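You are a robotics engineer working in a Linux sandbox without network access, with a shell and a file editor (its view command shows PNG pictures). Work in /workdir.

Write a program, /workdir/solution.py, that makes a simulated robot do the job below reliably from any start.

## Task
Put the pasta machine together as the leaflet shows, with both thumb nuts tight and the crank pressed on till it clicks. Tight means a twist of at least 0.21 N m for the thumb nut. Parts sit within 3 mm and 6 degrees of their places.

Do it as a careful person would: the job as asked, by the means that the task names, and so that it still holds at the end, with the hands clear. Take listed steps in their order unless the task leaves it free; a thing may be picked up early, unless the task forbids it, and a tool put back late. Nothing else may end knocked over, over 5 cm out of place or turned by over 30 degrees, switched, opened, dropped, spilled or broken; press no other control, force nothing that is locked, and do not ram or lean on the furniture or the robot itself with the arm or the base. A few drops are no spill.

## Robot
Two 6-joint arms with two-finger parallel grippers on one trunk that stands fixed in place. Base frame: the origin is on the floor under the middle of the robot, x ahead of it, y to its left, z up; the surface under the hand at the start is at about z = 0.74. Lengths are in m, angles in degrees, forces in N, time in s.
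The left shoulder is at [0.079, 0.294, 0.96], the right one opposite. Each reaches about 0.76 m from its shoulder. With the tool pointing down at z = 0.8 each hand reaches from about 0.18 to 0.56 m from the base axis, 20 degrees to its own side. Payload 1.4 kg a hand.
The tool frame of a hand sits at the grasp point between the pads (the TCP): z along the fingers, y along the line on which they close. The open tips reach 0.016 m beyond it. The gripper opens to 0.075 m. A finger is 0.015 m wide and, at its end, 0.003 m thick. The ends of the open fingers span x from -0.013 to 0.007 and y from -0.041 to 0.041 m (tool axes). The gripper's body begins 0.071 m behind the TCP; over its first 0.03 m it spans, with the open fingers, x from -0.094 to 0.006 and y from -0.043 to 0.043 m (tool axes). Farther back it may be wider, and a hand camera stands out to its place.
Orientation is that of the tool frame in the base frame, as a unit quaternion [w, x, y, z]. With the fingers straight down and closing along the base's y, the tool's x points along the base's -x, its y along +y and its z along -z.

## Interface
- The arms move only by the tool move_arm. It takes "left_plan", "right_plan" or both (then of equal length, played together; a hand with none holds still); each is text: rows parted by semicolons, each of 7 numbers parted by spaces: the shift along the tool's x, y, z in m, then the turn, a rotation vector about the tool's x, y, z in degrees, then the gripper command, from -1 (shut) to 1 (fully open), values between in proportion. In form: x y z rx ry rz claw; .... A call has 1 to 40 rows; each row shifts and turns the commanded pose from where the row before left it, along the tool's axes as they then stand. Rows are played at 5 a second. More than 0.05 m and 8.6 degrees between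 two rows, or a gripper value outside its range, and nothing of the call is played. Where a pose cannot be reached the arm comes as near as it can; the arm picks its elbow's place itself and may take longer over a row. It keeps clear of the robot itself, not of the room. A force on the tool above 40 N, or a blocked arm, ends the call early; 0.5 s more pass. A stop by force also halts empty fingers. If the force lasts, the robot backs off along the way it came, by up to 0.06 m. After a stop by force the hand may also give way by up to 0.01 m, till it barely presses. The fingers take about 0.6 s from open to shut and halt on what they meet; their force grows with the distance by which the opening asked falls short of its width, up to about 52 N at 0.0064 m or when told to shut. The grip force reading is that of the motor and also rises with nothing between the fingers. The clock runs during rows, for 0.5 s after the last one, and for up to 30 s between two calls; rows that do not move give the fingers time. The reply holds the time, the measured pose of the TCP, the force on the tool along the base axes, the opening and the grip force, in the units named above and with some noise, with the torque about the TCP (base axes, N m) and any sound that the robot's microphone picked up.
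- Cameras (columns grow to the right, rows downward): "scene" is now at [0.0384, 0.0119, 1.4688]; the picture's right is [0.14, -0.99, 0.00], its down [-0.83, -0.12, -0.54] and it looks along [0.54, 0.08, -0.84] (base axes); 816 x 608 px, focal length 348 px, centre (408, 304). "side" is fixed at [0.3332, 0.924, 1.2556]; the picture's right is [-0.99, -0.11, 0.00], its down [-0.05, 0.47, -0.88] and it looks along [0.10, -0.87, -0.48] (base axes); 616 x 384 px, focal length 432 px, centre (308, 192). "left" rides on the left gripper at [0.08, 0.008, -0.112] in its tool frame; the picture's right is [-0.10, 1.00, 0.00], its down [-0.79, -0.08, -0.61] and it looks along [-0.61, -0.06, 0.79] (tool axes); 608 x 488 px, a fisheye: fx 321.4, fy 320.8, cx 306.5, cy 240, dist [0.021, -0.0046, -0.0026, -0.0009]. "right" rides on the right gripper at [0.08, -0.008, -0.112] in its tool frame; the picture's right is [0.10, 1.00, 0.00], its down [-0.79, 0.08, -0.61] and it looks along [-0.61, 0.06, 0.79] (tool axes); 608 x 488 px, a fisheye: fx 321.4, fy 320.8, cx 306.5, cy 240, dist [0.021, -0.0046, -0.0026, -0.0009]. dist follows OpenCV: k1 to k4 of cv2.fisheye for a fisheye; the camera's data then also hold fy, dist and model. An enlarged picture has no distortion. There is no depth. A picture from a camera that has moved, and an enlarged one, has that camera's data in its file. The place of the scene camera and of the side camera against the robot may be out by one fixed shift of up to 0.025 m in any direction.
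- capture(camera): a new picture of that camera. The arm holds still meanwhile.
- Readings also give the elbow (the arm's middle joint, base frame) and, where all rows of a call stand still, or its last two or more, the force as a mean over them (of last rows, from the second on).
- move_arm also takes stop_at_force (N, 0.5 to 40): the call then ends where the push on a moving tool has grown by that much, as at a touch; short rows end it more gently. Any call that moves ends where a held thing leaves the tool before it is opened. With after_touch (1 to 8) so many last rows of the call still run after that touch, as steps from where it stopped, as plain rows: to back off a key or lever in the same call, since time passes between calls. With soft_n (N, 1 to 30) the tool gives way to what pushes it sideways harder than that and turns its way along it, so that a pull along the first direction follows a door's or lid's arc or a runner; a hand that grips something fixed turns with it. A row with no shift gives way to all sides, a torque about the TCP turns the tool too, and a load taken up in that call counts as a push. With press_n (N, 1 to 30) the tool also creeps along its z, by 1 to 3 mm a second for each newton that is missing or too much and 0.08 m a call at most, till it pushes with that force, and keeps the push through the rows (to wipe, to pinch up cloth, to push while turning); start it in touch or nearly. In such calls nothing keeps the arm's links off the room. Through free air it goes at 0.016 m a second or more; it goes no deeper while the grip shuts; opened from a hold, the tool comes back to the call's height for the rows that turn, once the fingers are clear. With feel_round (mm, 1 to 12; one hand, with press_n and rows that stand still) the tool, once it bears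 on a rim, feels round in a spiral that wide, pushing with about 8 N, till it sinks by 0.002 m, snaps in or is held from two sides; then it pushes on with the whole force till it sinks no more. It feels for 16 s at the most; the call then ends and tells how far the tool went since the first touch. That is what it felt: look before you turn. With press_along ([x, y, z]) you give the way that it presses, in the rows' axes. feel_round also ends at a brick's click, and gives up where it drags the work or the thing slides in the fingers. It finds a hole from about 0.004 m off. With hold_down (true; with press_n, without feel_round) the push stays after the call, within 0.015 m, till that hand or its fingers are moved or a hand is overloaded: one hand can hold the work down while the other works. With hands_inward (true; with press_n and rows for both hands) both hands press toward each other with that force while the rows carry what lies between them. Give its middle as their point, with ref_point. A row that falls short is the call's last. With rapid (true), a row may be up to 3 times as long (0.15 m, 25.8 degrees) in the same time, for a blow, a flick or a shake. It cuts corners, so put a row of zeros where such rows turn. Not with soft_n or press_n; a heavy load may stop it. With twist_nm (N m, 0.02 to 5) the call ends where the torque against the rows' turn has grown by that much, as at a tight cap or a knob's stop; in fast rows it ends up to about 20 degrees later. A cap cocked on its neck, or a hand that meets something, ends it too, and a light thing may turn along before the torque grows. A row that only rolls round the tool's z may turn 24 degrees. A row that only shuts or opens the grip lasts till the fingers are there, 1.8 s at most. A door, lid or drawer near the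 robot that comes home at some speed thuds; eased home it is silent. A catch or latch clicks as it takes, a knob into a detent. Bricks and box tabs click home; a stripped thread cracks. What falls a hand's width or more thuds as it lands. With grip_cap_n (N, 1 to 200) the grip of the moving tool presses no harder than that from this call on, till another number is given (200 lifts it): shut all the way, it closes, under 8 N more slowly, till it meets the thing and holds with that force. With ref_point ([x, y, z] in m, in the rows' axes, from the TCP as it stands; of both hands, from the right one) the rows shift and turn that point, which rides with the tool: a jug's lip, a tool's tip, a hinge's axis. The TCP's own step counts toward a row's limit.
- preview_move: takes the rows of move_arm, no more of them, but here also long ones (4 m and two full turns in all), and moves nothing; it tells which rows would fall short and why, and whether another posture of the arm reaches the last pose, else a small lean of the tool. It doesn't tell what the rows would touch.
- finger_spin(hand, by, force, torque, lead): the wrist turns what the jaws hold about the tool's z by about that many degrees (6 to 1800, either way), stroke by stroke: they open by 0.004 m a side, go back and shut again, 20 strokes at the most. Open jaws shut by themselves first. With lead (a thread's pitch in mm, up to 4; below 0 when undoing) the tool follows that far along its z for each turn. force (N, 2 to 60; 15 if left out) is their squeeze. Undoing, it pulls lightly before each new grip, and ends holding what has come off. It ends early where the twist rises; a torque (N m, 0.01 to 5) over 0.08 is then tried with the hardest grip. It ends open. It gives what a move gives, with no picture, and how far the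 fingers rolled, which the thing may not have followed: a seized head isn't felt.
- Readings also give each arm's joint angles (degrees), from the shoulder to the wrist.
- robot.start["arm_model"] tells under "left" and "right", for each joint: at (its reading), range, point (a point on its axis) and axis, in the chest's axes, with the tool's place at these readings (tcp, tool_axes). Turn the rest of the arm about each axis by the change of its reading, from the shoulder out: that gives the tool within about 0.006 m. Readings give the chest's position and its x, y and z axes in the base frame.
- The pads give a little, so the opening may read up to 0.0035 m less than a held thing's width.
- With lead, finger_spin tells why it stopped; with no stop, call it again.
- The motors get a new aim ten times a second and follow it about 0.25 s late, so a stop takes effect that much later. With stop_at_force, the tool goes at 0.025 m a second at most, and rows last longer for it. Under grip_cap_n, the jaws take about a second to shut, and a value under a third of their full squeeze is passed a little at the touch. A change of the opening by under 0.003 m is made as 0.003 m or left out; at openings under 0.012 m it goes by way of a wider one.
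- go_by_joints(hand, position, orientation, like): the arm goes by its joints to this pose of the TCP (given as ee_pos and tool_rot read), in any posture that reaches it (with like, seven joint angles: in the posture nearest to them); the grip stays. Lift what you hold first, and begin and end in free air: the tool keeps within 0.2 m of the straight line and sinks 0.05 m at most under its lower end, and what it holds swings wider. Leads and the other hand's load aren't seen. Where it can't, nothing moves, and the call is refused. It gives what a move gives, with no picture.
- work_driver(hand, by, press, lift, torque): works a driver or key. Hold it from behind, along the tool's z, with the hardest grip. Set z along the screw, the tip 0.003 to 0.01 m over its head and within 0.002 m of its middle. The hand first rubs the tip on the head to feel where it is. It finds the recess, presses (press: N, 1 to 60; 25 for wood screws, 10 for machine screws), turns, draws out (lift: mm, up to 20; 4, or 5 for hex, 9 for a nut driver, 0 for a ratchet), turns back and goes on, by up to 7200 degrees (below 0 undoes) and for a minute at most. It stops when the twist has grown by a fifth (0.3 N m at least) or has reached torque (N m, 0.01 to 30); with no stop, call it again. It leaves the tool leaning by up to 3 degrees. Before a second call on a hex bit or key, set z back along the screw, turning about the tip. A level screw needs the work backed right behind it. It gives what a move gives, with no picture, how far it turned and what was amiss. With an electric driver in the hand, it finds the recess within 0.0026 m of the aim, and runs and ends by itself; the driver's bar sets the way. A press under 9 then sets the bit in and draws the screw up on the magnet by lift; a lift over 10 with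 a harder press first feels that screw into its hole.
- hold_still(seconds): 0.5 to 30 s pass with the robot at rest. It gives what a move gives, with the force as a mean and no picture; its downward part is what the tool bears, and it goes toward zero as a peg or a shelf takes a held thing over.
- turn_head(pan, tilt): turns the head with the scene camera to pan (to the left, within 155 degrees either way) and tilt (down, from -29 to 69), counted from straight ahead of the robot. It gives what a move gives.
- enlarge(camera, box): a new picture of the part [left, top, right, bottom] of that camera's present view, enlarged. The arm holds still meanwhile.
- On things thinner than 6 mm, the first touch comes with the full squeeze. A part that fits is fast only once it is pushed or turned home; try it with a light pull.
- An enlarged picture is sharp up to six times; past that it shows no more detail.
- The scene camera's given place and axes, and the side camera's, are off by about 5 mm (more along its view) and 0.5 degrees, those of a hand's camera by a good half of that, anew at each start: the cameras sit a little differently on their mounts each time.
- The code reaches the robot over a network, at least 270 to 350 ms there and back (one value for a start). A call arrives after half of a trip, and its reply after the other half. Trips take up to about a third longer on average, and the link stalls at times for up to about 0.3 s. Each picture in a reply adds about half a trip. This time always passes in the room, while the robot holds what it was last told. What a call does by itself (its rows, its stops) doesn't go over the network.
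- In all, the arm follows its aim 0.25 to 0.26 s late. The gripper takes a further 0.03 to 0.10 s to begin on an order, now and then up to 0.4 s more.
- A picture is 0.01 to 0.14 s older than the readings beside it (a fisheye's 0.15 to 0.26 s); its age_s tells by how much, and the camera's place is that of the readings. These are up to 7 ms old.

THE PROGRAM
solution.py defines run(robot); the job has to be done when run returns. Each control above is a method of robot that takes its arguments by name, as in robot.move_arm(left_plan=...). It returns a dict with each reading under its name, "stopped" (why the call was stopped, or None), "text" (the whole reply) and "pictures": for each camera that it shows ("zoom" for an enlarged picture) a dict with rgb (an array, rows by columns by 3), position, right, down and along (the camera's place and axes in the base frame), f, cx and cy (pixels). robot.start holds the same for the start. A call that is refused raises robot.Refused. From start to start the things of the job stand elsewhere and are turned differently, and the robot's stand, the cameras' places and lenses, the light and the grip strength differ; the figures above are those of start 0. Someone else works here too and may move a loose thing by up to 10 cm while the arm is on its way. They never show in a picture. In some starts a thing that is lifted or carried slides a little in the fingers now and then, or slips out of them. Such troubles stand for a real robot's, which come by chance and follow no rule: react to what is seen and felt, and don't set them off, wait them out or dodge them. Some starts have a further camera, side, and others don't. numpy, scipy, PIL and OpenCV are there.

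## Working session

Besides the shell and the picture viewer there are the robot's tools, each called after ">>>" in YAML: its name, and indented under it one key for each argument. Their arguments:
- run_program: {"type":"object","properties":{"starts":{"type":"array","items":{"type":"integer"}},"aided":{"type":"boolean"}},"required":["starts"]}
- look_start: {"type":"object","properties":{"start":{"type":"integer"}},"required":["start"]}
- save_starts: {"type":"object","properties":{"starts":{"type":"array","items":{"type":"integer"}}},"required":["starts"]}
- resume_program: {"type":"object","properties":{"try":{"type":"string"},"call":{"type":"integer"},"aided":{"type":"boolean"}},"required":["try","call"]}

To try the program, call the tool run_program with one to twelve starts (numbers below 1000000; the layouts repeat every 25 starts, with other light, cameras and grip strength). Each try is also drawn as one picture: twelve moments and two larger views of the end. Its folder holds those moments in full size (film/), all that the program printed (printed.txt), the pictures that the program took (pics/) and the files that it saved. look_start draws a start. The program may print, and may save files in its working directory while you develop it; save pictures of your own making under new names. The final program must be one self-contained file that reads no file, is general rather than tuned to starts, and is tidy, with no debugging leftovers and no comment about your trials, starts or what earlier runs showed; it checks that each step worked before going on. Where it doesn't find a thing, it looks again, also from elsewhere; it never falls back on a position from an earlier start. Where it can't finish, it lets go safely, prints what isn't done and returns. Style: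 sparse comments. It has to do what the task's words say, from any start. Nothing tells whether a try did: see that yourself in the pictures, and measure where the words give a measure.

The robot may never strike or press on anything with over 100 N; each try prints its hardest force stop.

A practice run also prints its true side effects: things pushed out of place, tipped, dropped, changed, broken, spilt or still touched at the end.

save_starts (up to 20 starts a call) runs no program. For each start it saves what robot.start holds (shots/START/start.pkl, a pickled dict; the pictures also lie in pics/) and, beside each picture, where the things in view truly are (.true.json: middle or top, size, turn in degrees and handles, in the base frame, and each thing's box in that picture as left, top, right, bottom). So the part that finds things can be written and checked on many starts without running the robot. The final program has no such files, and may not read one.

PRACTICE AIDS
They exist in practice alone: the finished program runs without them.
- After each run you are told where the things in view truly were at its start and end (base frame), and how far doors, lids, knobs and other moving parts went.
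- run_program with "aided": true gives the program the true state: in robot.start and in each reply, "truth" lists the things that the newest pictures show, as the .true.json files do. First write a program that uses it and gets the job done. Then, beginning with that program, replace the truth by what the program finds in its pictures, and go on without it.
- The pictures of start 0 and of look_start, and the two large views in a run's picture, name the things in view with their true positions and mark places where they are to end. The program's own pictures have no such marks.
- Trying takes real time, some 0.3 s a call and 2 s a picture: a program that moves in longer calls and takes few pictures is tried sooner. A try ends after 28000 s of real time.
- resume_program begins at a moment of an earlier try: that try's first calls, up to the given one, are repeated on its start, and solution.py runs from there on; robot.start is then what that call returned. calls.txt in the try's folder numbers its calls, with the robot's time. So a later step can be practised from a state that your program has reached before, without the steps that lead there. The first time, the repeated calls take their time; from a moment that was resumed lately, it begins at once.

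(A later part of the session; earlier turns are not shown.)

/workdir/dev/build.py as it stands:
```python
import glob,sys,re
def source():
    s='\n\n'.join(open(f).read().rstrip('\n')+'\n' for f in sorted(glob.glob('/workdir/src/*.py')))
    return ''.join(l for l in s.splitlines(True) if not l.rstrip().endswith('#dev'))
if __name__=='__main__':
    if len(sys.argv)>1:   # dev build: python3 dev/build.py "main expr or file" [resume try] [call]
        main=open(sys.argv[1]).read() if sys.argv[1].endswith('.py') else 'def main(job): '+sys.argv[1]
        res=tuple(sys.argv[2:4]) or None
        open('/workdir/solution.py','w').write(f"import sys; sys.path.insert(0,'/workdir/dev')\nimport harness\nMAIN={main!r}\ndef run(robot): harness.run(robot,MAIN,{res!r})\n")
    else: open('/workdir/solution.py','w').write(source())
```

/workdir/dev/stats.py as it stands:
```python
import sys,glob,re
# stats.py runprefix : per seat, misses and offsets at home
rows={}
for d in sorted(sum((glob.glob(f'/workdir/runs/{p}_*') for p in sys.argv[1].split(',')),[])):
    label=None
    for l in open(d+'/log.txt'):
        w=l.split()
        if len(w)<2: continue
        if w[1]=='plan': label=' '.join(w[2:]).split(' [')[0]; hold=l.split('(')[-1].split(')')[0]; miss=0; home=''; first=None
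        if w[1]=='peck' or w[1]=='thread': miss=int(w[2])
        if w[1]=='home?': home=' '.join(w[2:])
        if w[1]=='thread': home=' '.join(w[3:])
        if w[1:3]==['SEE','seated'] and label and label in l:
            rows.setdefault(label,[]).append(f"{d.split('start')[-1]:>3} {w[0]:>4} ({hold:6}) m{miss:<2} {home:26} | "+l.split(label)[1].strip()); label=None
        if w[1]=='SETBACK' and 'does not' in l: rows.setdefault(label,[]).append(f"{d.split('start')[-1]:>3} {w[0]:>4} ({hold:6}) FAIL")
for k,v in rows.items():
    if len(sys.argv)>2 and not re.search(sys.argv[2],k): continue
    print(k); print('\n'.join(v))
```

View /workdir/tmp/m.png

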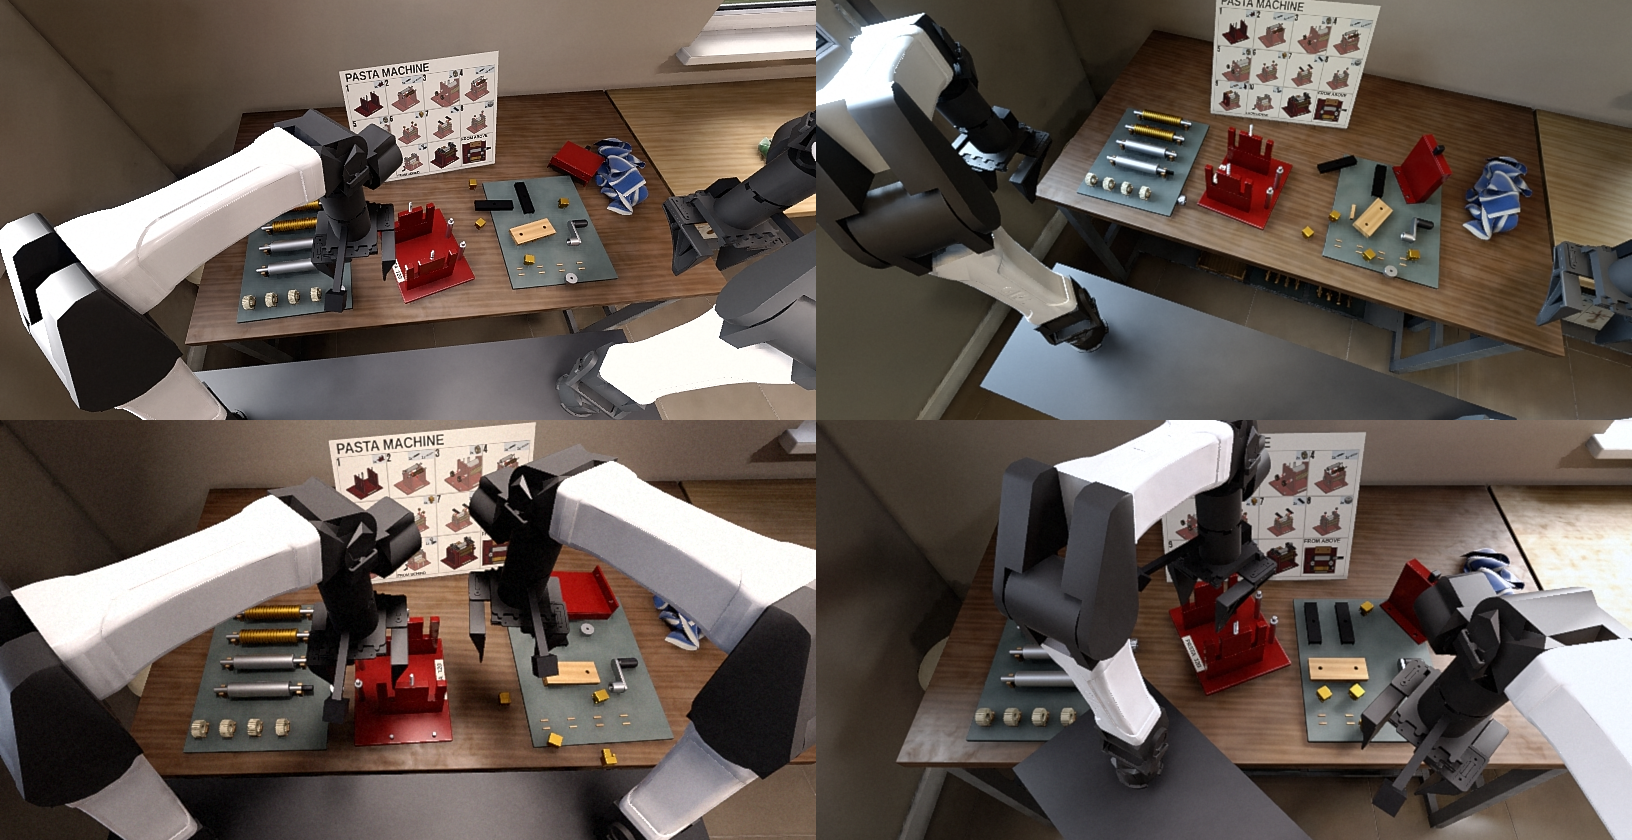

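```bash
cd /workdir; wc -l src/*.py; ls runs | tail -20
```

```text
   100 src/00_math.py
   196 src/10_shape.py
   117 src/15_parts.py
   284 src/20_vision.py
   169 src/25_search.py
    71 src/30_kin.py
    70 src/35_hand.py
   222 src/40_arm.py
   220 src/50_scene.py
    89 src/60_grips.py
   238 src/65_plan.py
   134 src/67_stand.py
   231 src/70_moves.py
   220 src/75_hands.py
   356 src/80_fit.py
   149 src/90_job.py
  2866 total
034_start0
035_start0
036_start0
037_start0
038_start26
038_start27
038_start28
038_start29
038_start30
038_start31
038_start32
038_start33
039_start35
039_start36
039_start37
039_start39
039_start40
039_start42
039_start45
039_start47
```

```bash
cd /workdir; python3 dev/build.py "job.assemble(); job.retire(); note('UNDONE',[s.label for st in job.open_seats() for s in st])"; cat solution.py | head -30; free -m; df -h /workdir | tail -1
```

```text
import sys; sys.path.insert(0,'/workdir/dev')
import harness
MAIN="def main(job): job.assemble(); job.retire(); note('UNDONE',[s.label for st in job.open_seats() for s in st])"
def run(robot): harness.run(robot,MAIN,None)
               total        used        free      shared  buff/cache   available
Mem:            3984         351        3681          13         151        3633
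Swap:              0           0           0
/dev/vda        252G   14G   68G  17% /
```

>>> run_program:
  starts: [50,51,54,55,63,68,71,73]

```text
start 50: the program ran to its end; ended at 2436 s after 1254 calls; force stops 0; side effects: none; picture: runs/040_start50/film.png
truly, at the start (base frame, m): pasta machine frame middle [0.523, 0.063, 0.823], turned -84.0 degrees; drive roller middle [0.452, 0.383, 0.769], turned 1.0 degrees; smooth roller middle [0.514, 0.39, 0.769], turned 1.0 degrees; grooved roller middle [0.576, 0.391, 0.769], turned 1.0 degrees; grooved roller middle [0.638, 0.392, 0.769], turned 1.0 degrees; gear middle [0.372, 0.493, 0.764], turned 1.0 degrees; gear middle [0.373, 0.441, 0.764], turned 1.0 degrees; gear middle [0.374, 0.389, 0.764], turned 1.0 degrees; gear middle [0.375, 0.337, 0.764], turned 1.0 degrees; bearing block middle [0.562, -0.267, 0.763], turned -104.0 degrees; bearing block middle [0.412, -0.158, 0.763], turned 140.0 degrees; bearing block middle [0.34, -0.199, 0.763], turned 123.0 degrees; bearing block middle [0.35, -0.097, 0.754], turned 16.0 degrees; keeper bar middle [0.611, -0.121, 0.756], turned -117.0 degrees; keeper bar middle [0.674, -0.321, 0.756], turned 156.0 degrees; feed table middle [0.482, -0.18, 0.763], turned -90.0 degrees
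truly, at the end (base frame, m): pasta machine frame middle [0.418, 0.07, 0.823], turned 93.0 degrees; drive roller middle [0.4, 0.089, 0.82], turned 3.0 degrees; smooth roller middle [0.4, 0.083, 0.851], turned 3.0 degrees; grooved roller middle [0.472, 0.088, 0.82], turned -176.0 degrees; grooved roller middle [0.472, 0.088, 0.851], turned -177.0 degrees; gear middle [0.477, 0.009, 0.85], turned 3.0 degrees; gear middle [0.404, 0.003, 0.85], turned 3.0 degrees; gear middle [0.477, 0.009, 0.82], turned 4.0 degrees; gear middle [0.405, 0.003, 0.82], turned 3.0 degrees; bearing block middle [0.476, 0.022, 0.872], turned -87.0 degrees; bearing block middle [0.468, 0.154, 0.872], turned 93.0 degrees; bearing block middle [0.404, 0.017, 0.872], turned -87.0 degrees; bearing block middle [0.396, 0.149, 0.872], turned 93.0 degrees; keeper bar middle [0.441, 0.019, 0.889], turned -87.0 degrees; keeper bar middle [0.433, 0.152, 0.889], turned 94.0 degrees; feed table middle [0.34, 0.08, 0.829], turned -87.0 degrees
Setback: the frame sticks.
Setback: the right arm was stopped: stopped in row 4 (right hand): the held thing left the tool; the commanded pose is now the measured one.
Setback: the block has slipped out of the hand.
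Setback: the keeper was not gripped.
Setback: the right arm was stopped: stopped in row 5 (right hand): the held thing left the tool; the commanded pose is now the measured one.
Setback: the keeper has slipped out of the hand.
Setback: the right arm was stopped: something is in its way.
Setback: the right arm was stopped: stopped in row 4 (right hand): the held thing left the tool; the commanded pose is now the measured one.
Setback: the keeper has slipped out of the hand.
Setback: the keeper lies otherwise than planned for.
Setback: the keeper was not gripped.
Setback: the right arm was stopped: stopped in row 4 (right hand): the held thing left the tool; the commanded pose is now the measured one.
Setback: the keeper has slipped out of the hand.
Setback: no way to fit the crank.
Setback: the crank lies otherwise than planned for.

start 51: the program ran to its end; ended at 1739 s after 927 calls; force stops 0; side effects: none; picture: runs/040_start51/film.png
truly, at the start (base frame, m): pasta machine frame middle [0.466, 0.189, 0.823], turned -36.0 degrees; drive roller middle [0.354, 0.496, 0.769], turned 0.0 degrees; smooth roller middle [0.416, 0.503, 0.769], turned 0.0 degrees; grooved roller middle [0.478, 0.503, 0.769], turned 0.0 degrees; grooved roller middle [0.54, 0.503, 0.769], turned 0.0 degrees; gear middle [0.276, 0.608, 0.764], turned 0.0 degrees; gear middle [0.276, 0.556, 0.764], turned 0.0 degrees; gear middle [0.276, 0.504, 0.764], turned 0.0 degrees; gear middle [0.276, 0.452, 0.764], turned 0.0 degrees; bearing block middle [0.28, -0.145, 0.763], turned 6.0 degrees; bearing block middle [0.329, -0.138, 0.763], turned -58.0 degrees; bearing block middle [0.25, -0.264, 0.763], turned 51.0 degrees; bearing block middle [0.467, -0.066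, 0.763], turned 129.0 degrees; keeper bar middle [0.568, -0.027, 0.756], turned 124.0 degrees; keeper bar middle [0.503, -0.113, 0.756], turned -90.0 degrees; feed table middle [0.382, -0.08, 0.763], turned -90.0 degrees
truly, at the end (base frame, m): pasta machine frame middle [0.356, 0.158, 0.823], turned -91.0 degrees; drive roller middle [0.374, 0.137, 0.82], turned 179.0 degrees; smooth roller middle [0.374, 0.143, 0.851], turned -1.0 degrees; grooved roller middle [0.302, 0.143, 0.82], turned -1.0 degrees; grooved roller middle [0.302, 0.143, 0.851], turned -1.0 degrees; gear middle [0.375, 0.223, 0.85], turned -1.0 degrees; gear middle [0.302, 0.222, 0.85], turned -1.0 degrees; gear middle [0.375, 0.223, 0.82], turned 179.0 degrees; gear middle [0.303, 0.222, 0.82], turned -1.0 degrees; bearing block middle [0.303, 0.209, 0.872], turned 90.0 degrees; bearing block middle [0.375, 0.208, 0.872], turned -91.0 degrees; bearing block middle [0.373, 0.076, 0.872], turned 89.0 degrees; bearing block middle [0.301, 0.077, 0.872], turned 89.0 degrees; keeper bar middle [0.339, 0.209, 0.889], turned 90.0 degrees; keeper bar middle [0.338, 0.076, 0.889], turned -90.0 degrees; feed table middle [0.434, 0.142, 0.829], turned -90.0 degrees
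Setback: no way to fit the guard.

start 54: the program ran to its end; ended at 1098 s after 631 calls; force stops 0; side effects: none; picture: runs/040_start54/film.png
truly, at the start (base frame, m): pasta machine frame middle [0.378, 0.432, 0.823], turned -112.0 degrees; drive roller middle [0.055, 0.59, 0.769], turned 45.0 degrees; smooth roller middle [0.094, 0.639, 0.769], turned 45.0 degrees; grooved roller middle [0.138, 0.683, 0.769], turned 45.0 degrees; grooved roller middle [0.182, 0.727, 0.769], turned 45.0 degrees; gear middle [-0.079, 0.614, 0.764], turned 45.0 degrees; gear middle [-0.042, 0.577, 0.764], turned 45.0 degrees; gear middle [-0.005, 0.541, 0.764], turned 45.0 degrees; gear middle [0.031, 0.504, 0.764], turned 45.0 degrees; bearing block middle [0.449, 0.156, 0.763], turned 173.0 degrees; bearing block middle [0.408, 0.104, 0.763], turned -118.0 degrees; bearing block middle [0.632, 0.263, 0.763], turned -99.0 degrees; bearing block middle [0.402, 0.197, 0.763], turned -13.0 degrees; keeper bar middle [0.529, 0.324, 0.756], turned -45.0 degrees; keeper bar middle [0.577, 0.276, 0.756], turned -45.0 degrees; feed table middle [0.468, 0.214, 0.763], turned -45.0 degrees
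truly, at the end (base frame, m): pasta machine frame middle [0.378, 0.432, 0.823], turned -112.0 degrees; drive roller middle [0.386, 0.405, 0.82], turned 158.0 degrees; smooth roller middle [0.389, 0.411, 0.851], turned -22.0 degrees; grooved roller middle [0.322, 0.438, 0.82], turned -22.0 degrees; grooved roller middle [0.322, 0.438, 0.851], turned -22.0 degrees; gear middle [0.419, 0.485, 0.82], turned -22.0 degrees; gear middle [0.353, 0.513, 0.82], turned -22.0 degrees; gear middle [0.352, 0.512, 0.85], turned -22.0 degrees; gear middle [0.419, 0.485, 0.85], turned -22.0 degrees; bearing block middle [0.347, 0.499, 0.872], turned -112.0 degrees; bearing block middle [0.364, 0.35, 0.872], turned -112.0 degrees; bearing block middle [0.414, 0.472, 0.872], turned -112.0 degrees; bearing block middle [0.297, 0.377, 0.872], turned 68.0 degrees; keeper bar middle [0.332, 0.363, 0.889], turned -112.0 degrees; keeper bar middle [0.381, 0.485, 0.889], turned -112.0 degrees; feed table middle [0.468, 0.214, 0.763], turned -45.0 degrees
Setback: the nut lies otherwise than planned for.
Setback: the nut is not where it was seen.
Setback: the nut lies otherwise than planned for.
Setback: the nut is not where it was seen.
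Setback: the nut is not where it was seen.
Setback: the nut lies otherwise than planned for.
Setback: the nut is not where it was seen.
Setback: the nut is not where it was seen.
Setback: the nut is not where it was seen.
Setback: the nut lies otherwise than planned for.
Setback: the nut is not where it was seen.
Setback: the nut lies otherwise than planned for.

start 55: the program ran to its end; ended at 1860 s after 1009 calls; force stops 0; side effects: none; picture: runs/040_start55/film.png
truly, at the start (base frame, m): pasta machine frame middle [0.516, 0.064, 0.823], turned -150.0 degrees; drive roller middle [0.463, 0.396, 0.769], turned 8.0 degrees; smooth roller middle [0.524, 0.411, 0.769], turned 8.0 degrees; grooved roller middle [0.585, 0.42, 0.769], turned 8.0 degrees; grooved roller middle [0.647, 0.429, 0.769], turned 8.0 degrees; gear middle [0.37, 0.495, 0.764], turned 8.0 degrees; gear middle [0.378, 0.443, 0.764], turned 8.0 degrees; gear middle [0.385, 0.392, 0.764], turned 8.0 degrees; gear middle [0.393, 0.34, 0.764], turned 8.0 degrees; bearing block middle [0.371, -0.164, 0.763], turned 80.0 degrees; bearing block middle [0.404, -0.085, 0.75], turned 102.0 degrees; bearing block middle [0.623, -0.113, 0.75], turned 85.0 degrees; bearing block middle [0.445, -0.243, 0.763], turned -48.0 degrees; keeper bar middle [0.635, -0.176, 0.756], turned -95.0 degrees; keeper bar middle [0.629, -0.244, 0.756], turned -95.0 degrees; feed table middle [0.511, -0.2, 0.763], turned -95.0 degrees
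truly, at the end (base frame, m): pasta machine frame middle [0.447, 0.063, 0.823], turned -98.0 degrees; drive roller middle [0.461, 0.04, 0.82], turned -8.0 degrees; smooth roller middle [0.462, 0.047, 0.851], turned -8.0 degrees; grooved roller middle [0.391, 0.055, 0.82], turned -8.0 degrees; grooved roller middle [0.39, 0.057, 0.851], turned 172.0 degrees; gear middle [0.401, 0.134, 0.85], turned 173.0 degrees; gear middle [0.473, 0.126, 0.82], turned -8.0 degrees; gear middle [0.402, 0.134, 0.82], turned -8.0 degrees; gear middle [0.472, 0.125, 0.85], turned 172.0 degrees; bearing block middle [0.4, 0.122, 0.872], turned 82.0 degrees; bearing block middle [0.382, -0.009, 0.872], turned 82.0 degrees; bearing block middle [0.453, -0.019, 0.872], turned -98.0 degrees; bearing block middle [0.471, 0.111, 0.872], turned -98.0 degrees; keeper bar middle [0.436, 0.117, 0.889], turned -98.0 degrees; keeper bar middle [0.416, -0.014, 0.889], turned -98.0 degrees; feed table middle [0.521, 0.038, 0.829], turned -99.0 degrees
Setback: no way to fit the guard.
Setback: the guard was not gripped.

start 63: the program ran to its end; ended at 3540 s after 1116 calls; force stops 0; side effects: none; picture: runs/040_start63/film.png
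truly, at the start (base frame, m): pasta machine frame middle [0.336, -0.005, 0.823], turned 24.0 degrees; drive roller middle [0.327, 0.349, 0.769], turned 3.0 degrees; smooth roller middle [0.389, 0.358, 0.769], turned 3.0 degrees; grooved roller middle [0.451, 0.361, 0.769], turned 3.0 degrees; grooved roller middle [0.513, 0.364, 0.769], turned 3.0 degrees; gear middle [0.245, 0.457, 0.764], turned 3.0 degrees; gear middle [0.247, 0.405, 0.764], turned 3.0 degrees; gear middle [0.249, 0.353, 0.764], turned 3.0 degrees; gear middle [0.252, 0.301, 0.764], turned 3.0 degrees; bearing block middle [0.413, -0.376, 0.763], turned 115.0 degrees; bearing block middle [0.171, -0.336, 0.75], turned 175.0 degrees; bearing block middle [0.239, -0.293, 0.763], turned -91.0 degrees; bearing block middle [0.321, -0.308, 0.763], turned -36.0 degrees; keeper bar middle [0.5, -0.167, 0.753], turned -90.0 degrees; keeper bar middle [0.471, -0.299, 0.756], turned 72.0 degrees; feed table middle [0.325, -0.22, 0.763], turned -126.0 degrees
truly, at the end (base frame, m): pasta machine frame middle [0.349, 0.042, 0.823], turned 108.0 degrees; drive roller middle [0.326, 0.058, 0.82], turned 18.0 degrees; smooth roller middle [0.328, 0.05, 0.851], turned 18.0 degrees; grooved roller middle [0.396, 0.074, 0.851], turned -162.0 degrees; grooved roller middle [0.397, 0.074, 0.82], turned -162.0 degrees; gear middle [0.421, -0.004, 0.85], turned 18.0 degrees; gear middle [0.422, -0.005, 0.82], turned 18.0 degrees; gear middle [0.353, -0.024, 0.82], turned 18.0 degrees; gear middle [0.353, -0.026, 0.85], turned 18.0 degrees; bearing block middle [0.417, 0.01, 0.872], turned 107.0 degrees; bearing block middle [0.171, -0.336, 0.75], turned 175.0 degrees; bearing block middle [0.308, 0.114,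 0.872], turned -72.0 degrees; bearing block middle [0.348, -0.011, 0.872], turned 108.0 degrees; keeper bar middle [0.5, -0.167, 0.753], turned -90.0 degrees; keeper bar middle [0.471, -0.299, 0.756], turned 72.0 degrees; feed table middle [0.325, -0.22, 0.763], turned -126.0 degrees
Setback: no way to fit the front crank side block.
Setback: no way to fit the front crank side block.
Setback: no way to fit the front crank side block.
Setback: the block is not where it was seen.
Setback: the block lies otherwise than planned for.
Setback: no way to fit the front crank side block.
Setback: no way to fit the front crank side block.
Setback: the block is not where it was seen.
Setback: the block lies otherwise than planned for.
Setback: the block is not where it was seen.
Setback: the block lies otherwise than planned for.
Setback: the block is not where it was seen.

start 68: the program ran to its end; ended at 1579 s after 845 calls; force stops 0; side effects: none; picture: runs/040_start68/film.png
truly, at the start (base frame, m): pasta machine frame middle [0.527, 0.161, 0.823], turned 179.0 degrees; drive roller middle [0.421, 0.433, 0.769], turned 5.0 degrees; smooth roller middle [0.482, 0.445, 0.769], turned 5.0 degrees; grooved roller middle [0.544, 0.45, 0.769], turned 5.0 degrees; grooved roller middle [0.606, 0.455, 0.769], turned 5.0 degrees; gear middle [0.334, 0.538, 0.764], turned 5.0 degrees; gear middle [0.338, 0.486, 0.764], turned 5.0 degrees; gear middle [0.343, 0.434, 0.764], turned 5.0 degrees; gear middle [0.347, 0.383, 0.764], turned 5.0 degrees; bearing block middle [0.352, -0.068, 0.763], turned 16.0 degrees; bearing block middle [0.383, -0.208, 0.763], turned -159.0 degrees; bearing block middle [0.441, -0.047, 0.754], turned -126.0 degrees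; bearing block middle [0.254, -0.318, 0.75], turned 171.0 degrees; keeper bar middle [0.549, -0.054, 0.755], turned -114.0 degrees; keeper bar middle [0.592, -0.212, 0.756], turned 80.0 degrees; feed table middle [0.398, -0.138, 0.761], turned 176.0 degrees
truly, at the end (base frame, m): pasta machine frame middle [0.378, 0.13, 0.823], turned -98.0 degrees; drive roller middle [0.392, 0.106, 0.82], turned -8.0 degrees; smooth roller middle [0.393, 0.113, 0.851], turned 172.0 degrees; grooved roller middle [0.321, 0.123, 0.82], turned 172.0 degrees; grooved roller middle [0.322, 0.123, 0.851], turned -8.0 degrees; gear middle [0.404, 0.192, 0.85], turned -8.0 degrees; gear middle [0.333, 0.202, 0.85], turned -8.0 degrees; gear middle [0.405, 0.191, 0.82], turned -8.0 degrees; gear middle [0.332, 0.202, 0.82], turned 172.0 degrees; bearing block middle [0.331, 0.188, 0.872], turned -98.0 degrees; bearing block middle [0.383, 0.048, 0.872], turned -98.0 degrees; bearing block middle [0.402, 0.178, 0.872], turned 82.0 degrees; bearing block middle [0.313, 0.058, 0.872], turned -98.0 degrees; keeper bar middle [0.366, 0.183, 0.889], turned -98.0 degrees; keeper bar middle [0.347, 0.053, 0.889], turned 82.0 degrees; feed table middle [0.398, -0.138, 0.761], turned 176.0 degrees
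Setback: the keeper lies otherwise than planned for.
Setback: no way to fit the crank side nut.
Setback: no way to fit the crank side nut.
Setback: no way to fit the crank side nut.
Setback: no way to fit the crank side nut.
Setback: no way to fit the crank side nut.
Setback: no way to fit the crank side nut.
Setback: no way to fit the crank side nut.
Setback: no way to fit the crank side nut.
Setback: no way to fit the crank side nut.
Setback: no way to fit the crank side nut.
Setback: no way to fit the crank side nut.
Setback: no way to fit the crank side nut.

start 71: the program ran to its end; ended at 1916 s after 1040 calls; force stops 0; side effects: none; picture: runs/040_start71/film.png
truly, at the start (base frame, m): pasta machine frame middle [0.437, -0.117, 0.823], turned 80.0 degrees; drive roller middle [0.373, 0.196, 0.769], turned 2.0 degrees; smooth roller middle [0.435, 0.205, 0.769], turned 2.0 degrees; grooved roller middle [0.497, 0.206, 0.769], turned 2.0 degrees; grooved roller middle [0.559, 0.208, 0.769], turned 2.0 degrees; gear middle [0.291, 0.305, 0.764], turned 2.0 degrees; gear middle [0.293, 0.253, 0.764], turned 2.0 degrees; gear middle [0.295, 0.201, 0.764], turned 2.0 degrees; gear middle [0.296, 0.149, 0.764], turned 2.0 degrees; bearing block middle [0.29, -0.518, 0.763], turned -168.0 degrees; bearing block middle [0.33, -0.293, 0.754], turned 49.0 degrees; bearing block middle [0.461, -0.295, 0.754], turned 138.0 degrees; bearing block middle [0.44, -0.506, 0.763], turned 142.0 degrees; keeper bar middle [0.533, -0.368, 0.756], turned 113.0 degrees; keeper bar middle [0.493, -0.447, 0.756], turned -89.0 degrees; feed table middle [0.249, -0.341, 0.754], turned -99.0 degrees
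truly, at the end (base frame, m): pasta machine frame middle [0.363, -0.116, 0.823], turned -121.0 degrees; drive roller middle [0.368, -0.143, 0.82], turned 149.0 degrees; smooth roller middle [0.37, -0.139, 0.851], turned -31.0 degrees; grooved roller middle [0.308, -0.102, 0.82], turned -31.0 degrees; grooved roller middle [0.308, -0.102, 0.851], turned -31.0 degrees; gear middle [0.348, -0.033, 0.82], turned -31.0 degrees; gear middle [0.411, -0.07, 0.82], turned -31.0 degrees; gear middle [0.41, -0.07, 0.85], turned -31.0 degrees; gear middle [0.349, -0.034, 0.85], turned 149.0 degrees; bearing block middle [0.275, -0.158, 0.872], turned -121.0 degrees; bearing block middle [0.342, -0.045, 0.872], turned -120.0 degrees; bearing block middle [0.337, -0.195, 0.872], turned -121.0 degrees; bearing block middle [0.404, -0.081, 0.872], turned 59.0 degrees; keeper bar middle [0.373, -0.062, 0.889], turned 59.0 degrees; keeper bar middle [0.305, -0.176, 0.889], turned -121.0 degrees; feed table middle [0.422, -0.169, 0.829], turned -121.0 degrees
Setback: the nut lies otherwise than planned for.
Setback: the right arm was stopped: something is in its way.
Setback: the feed table was not gripped.
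Setback: the right arm was stopped: something is in its way.

start 73: the program ran to its end; ended at 1346 s after 642 calls; force stops 0; side effects: none; picture: runs/040_start73/film.png
truly, at the start (base frame, m): pasta machine frame middle [0.36, 0.008, 0.823], turned 2.0 degrees; drive roller middle [0.356, 0.279, 0.769], turned 0.0 degrees; smooth roller middle [0.418, 0.285, 0.769], turned 0.0 degrees; grooved roller middle [0.48, 0.285, 0.769], turned 0.0 degrees; grooved roller middle [0.542, 0.285, 0.769], turned 0.0 degrees; gear middle [0.278, 0.39, 0.764], turned 0.0 degrees; gear middle [0.278, 0.338, 0.764], turned 0.0 degrees; gear middle [0.278, 0.286, 0.764], turned 0.0 degrees; gear middle [0.278, 0.234, 0.764], turned 0.0 degrees; bearing block middle [0.212, -0.372, 0.751], turned -87.0 degrees; bearing block middle [0.239, -0.273, 0.763], turned 154.0 degrees; bearing block middle [0.328, -0.195, 0.754], turned 91.0 degrees; bearing block middle [0.326, -0.38, 0.763], turned -164.0 degrees; keeper bar middle [0.528, -0.279, 0.756], turned -76.0 degrees; keeper bar middle [0.503, -0.331, 0.756], turned -86.0 degrees; feed table middle [0.381, -0.336, 0.762], turned -87.0 degrees
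truly, at the end (base frame, m): pasta machine frame middle [0.358, -0.021, 0.823], turned 56.0 degrees; drive roller middle [0.355, 0.007, 0.82], turned -33.0 degrees; smooth roller middle [0.352, 0.002, 0.851], turned -34.0 degrees; grooved roller middle [0.412, -0.038, 0.82], turned -34.0 degrees; grooved roller middle [0.412, -0.038, 0.851], turned -34.0 degrees; gear middle [0.307, -0.065, 0.85], turned -34.0 degrees; gear middle [0.368, -0.104, 0.82], turned -34.0 degrees; gear middle [0.308, -0.064, 0.82], turned 147.0 degrees; gear middle [0.366, -0.106, 0.85], turned 144.0 degrees; bearing block middle [0.375, -0.093, 0.872], turned 56.0 degrees; bearing block middle [0.448, 0.016, 0.872], turned -124.0 degrees; bearing block middle [0.389, 0.056, 0.872], turned 56.0 degrees; bearing block middle [0.315, -0.053, 0.872], turned -124.0 degrees; keeper bar middle [0.418, 0.037, 0.889], turned -124.0 degrees; keeper bar middle [0.344, -0.073, 0.889], turned -124.0 degrees; feed table middle [0.381, -0.336, 0.762], turned -87.0 degrees
Setback: the left arm was stopped: stopped in row 4 (left hand): the held thing left the tool; the commanded pose is now the measured one.
Setback: the smooth roller has slipped out of the hand.
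Setback: the nut is not where it was seen.
Setback: the nut is not where it was seen.
Setback: the nut is not where it was seen.
Setback: the nut is not where it was seen.
Setback: the nut is not where it was seen.
Setback: the nut lies otherwise than planned for.
Setback: the right arm was stopped: something is in its way.
Setback: the nut lies otherwise than planned for.
Setback: the nut is not where it was seen.
Setback: the nut is not where it was seen.
Setback: no way to fit the gear side nut.
Setback: the nut is not where it was seen.
```

```bash
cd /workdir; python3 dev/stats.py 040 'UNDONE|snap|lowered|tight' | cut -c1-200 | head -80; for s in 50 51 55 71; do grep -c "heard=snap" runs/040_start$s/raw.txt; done
```

```text
1
1
1
1
```

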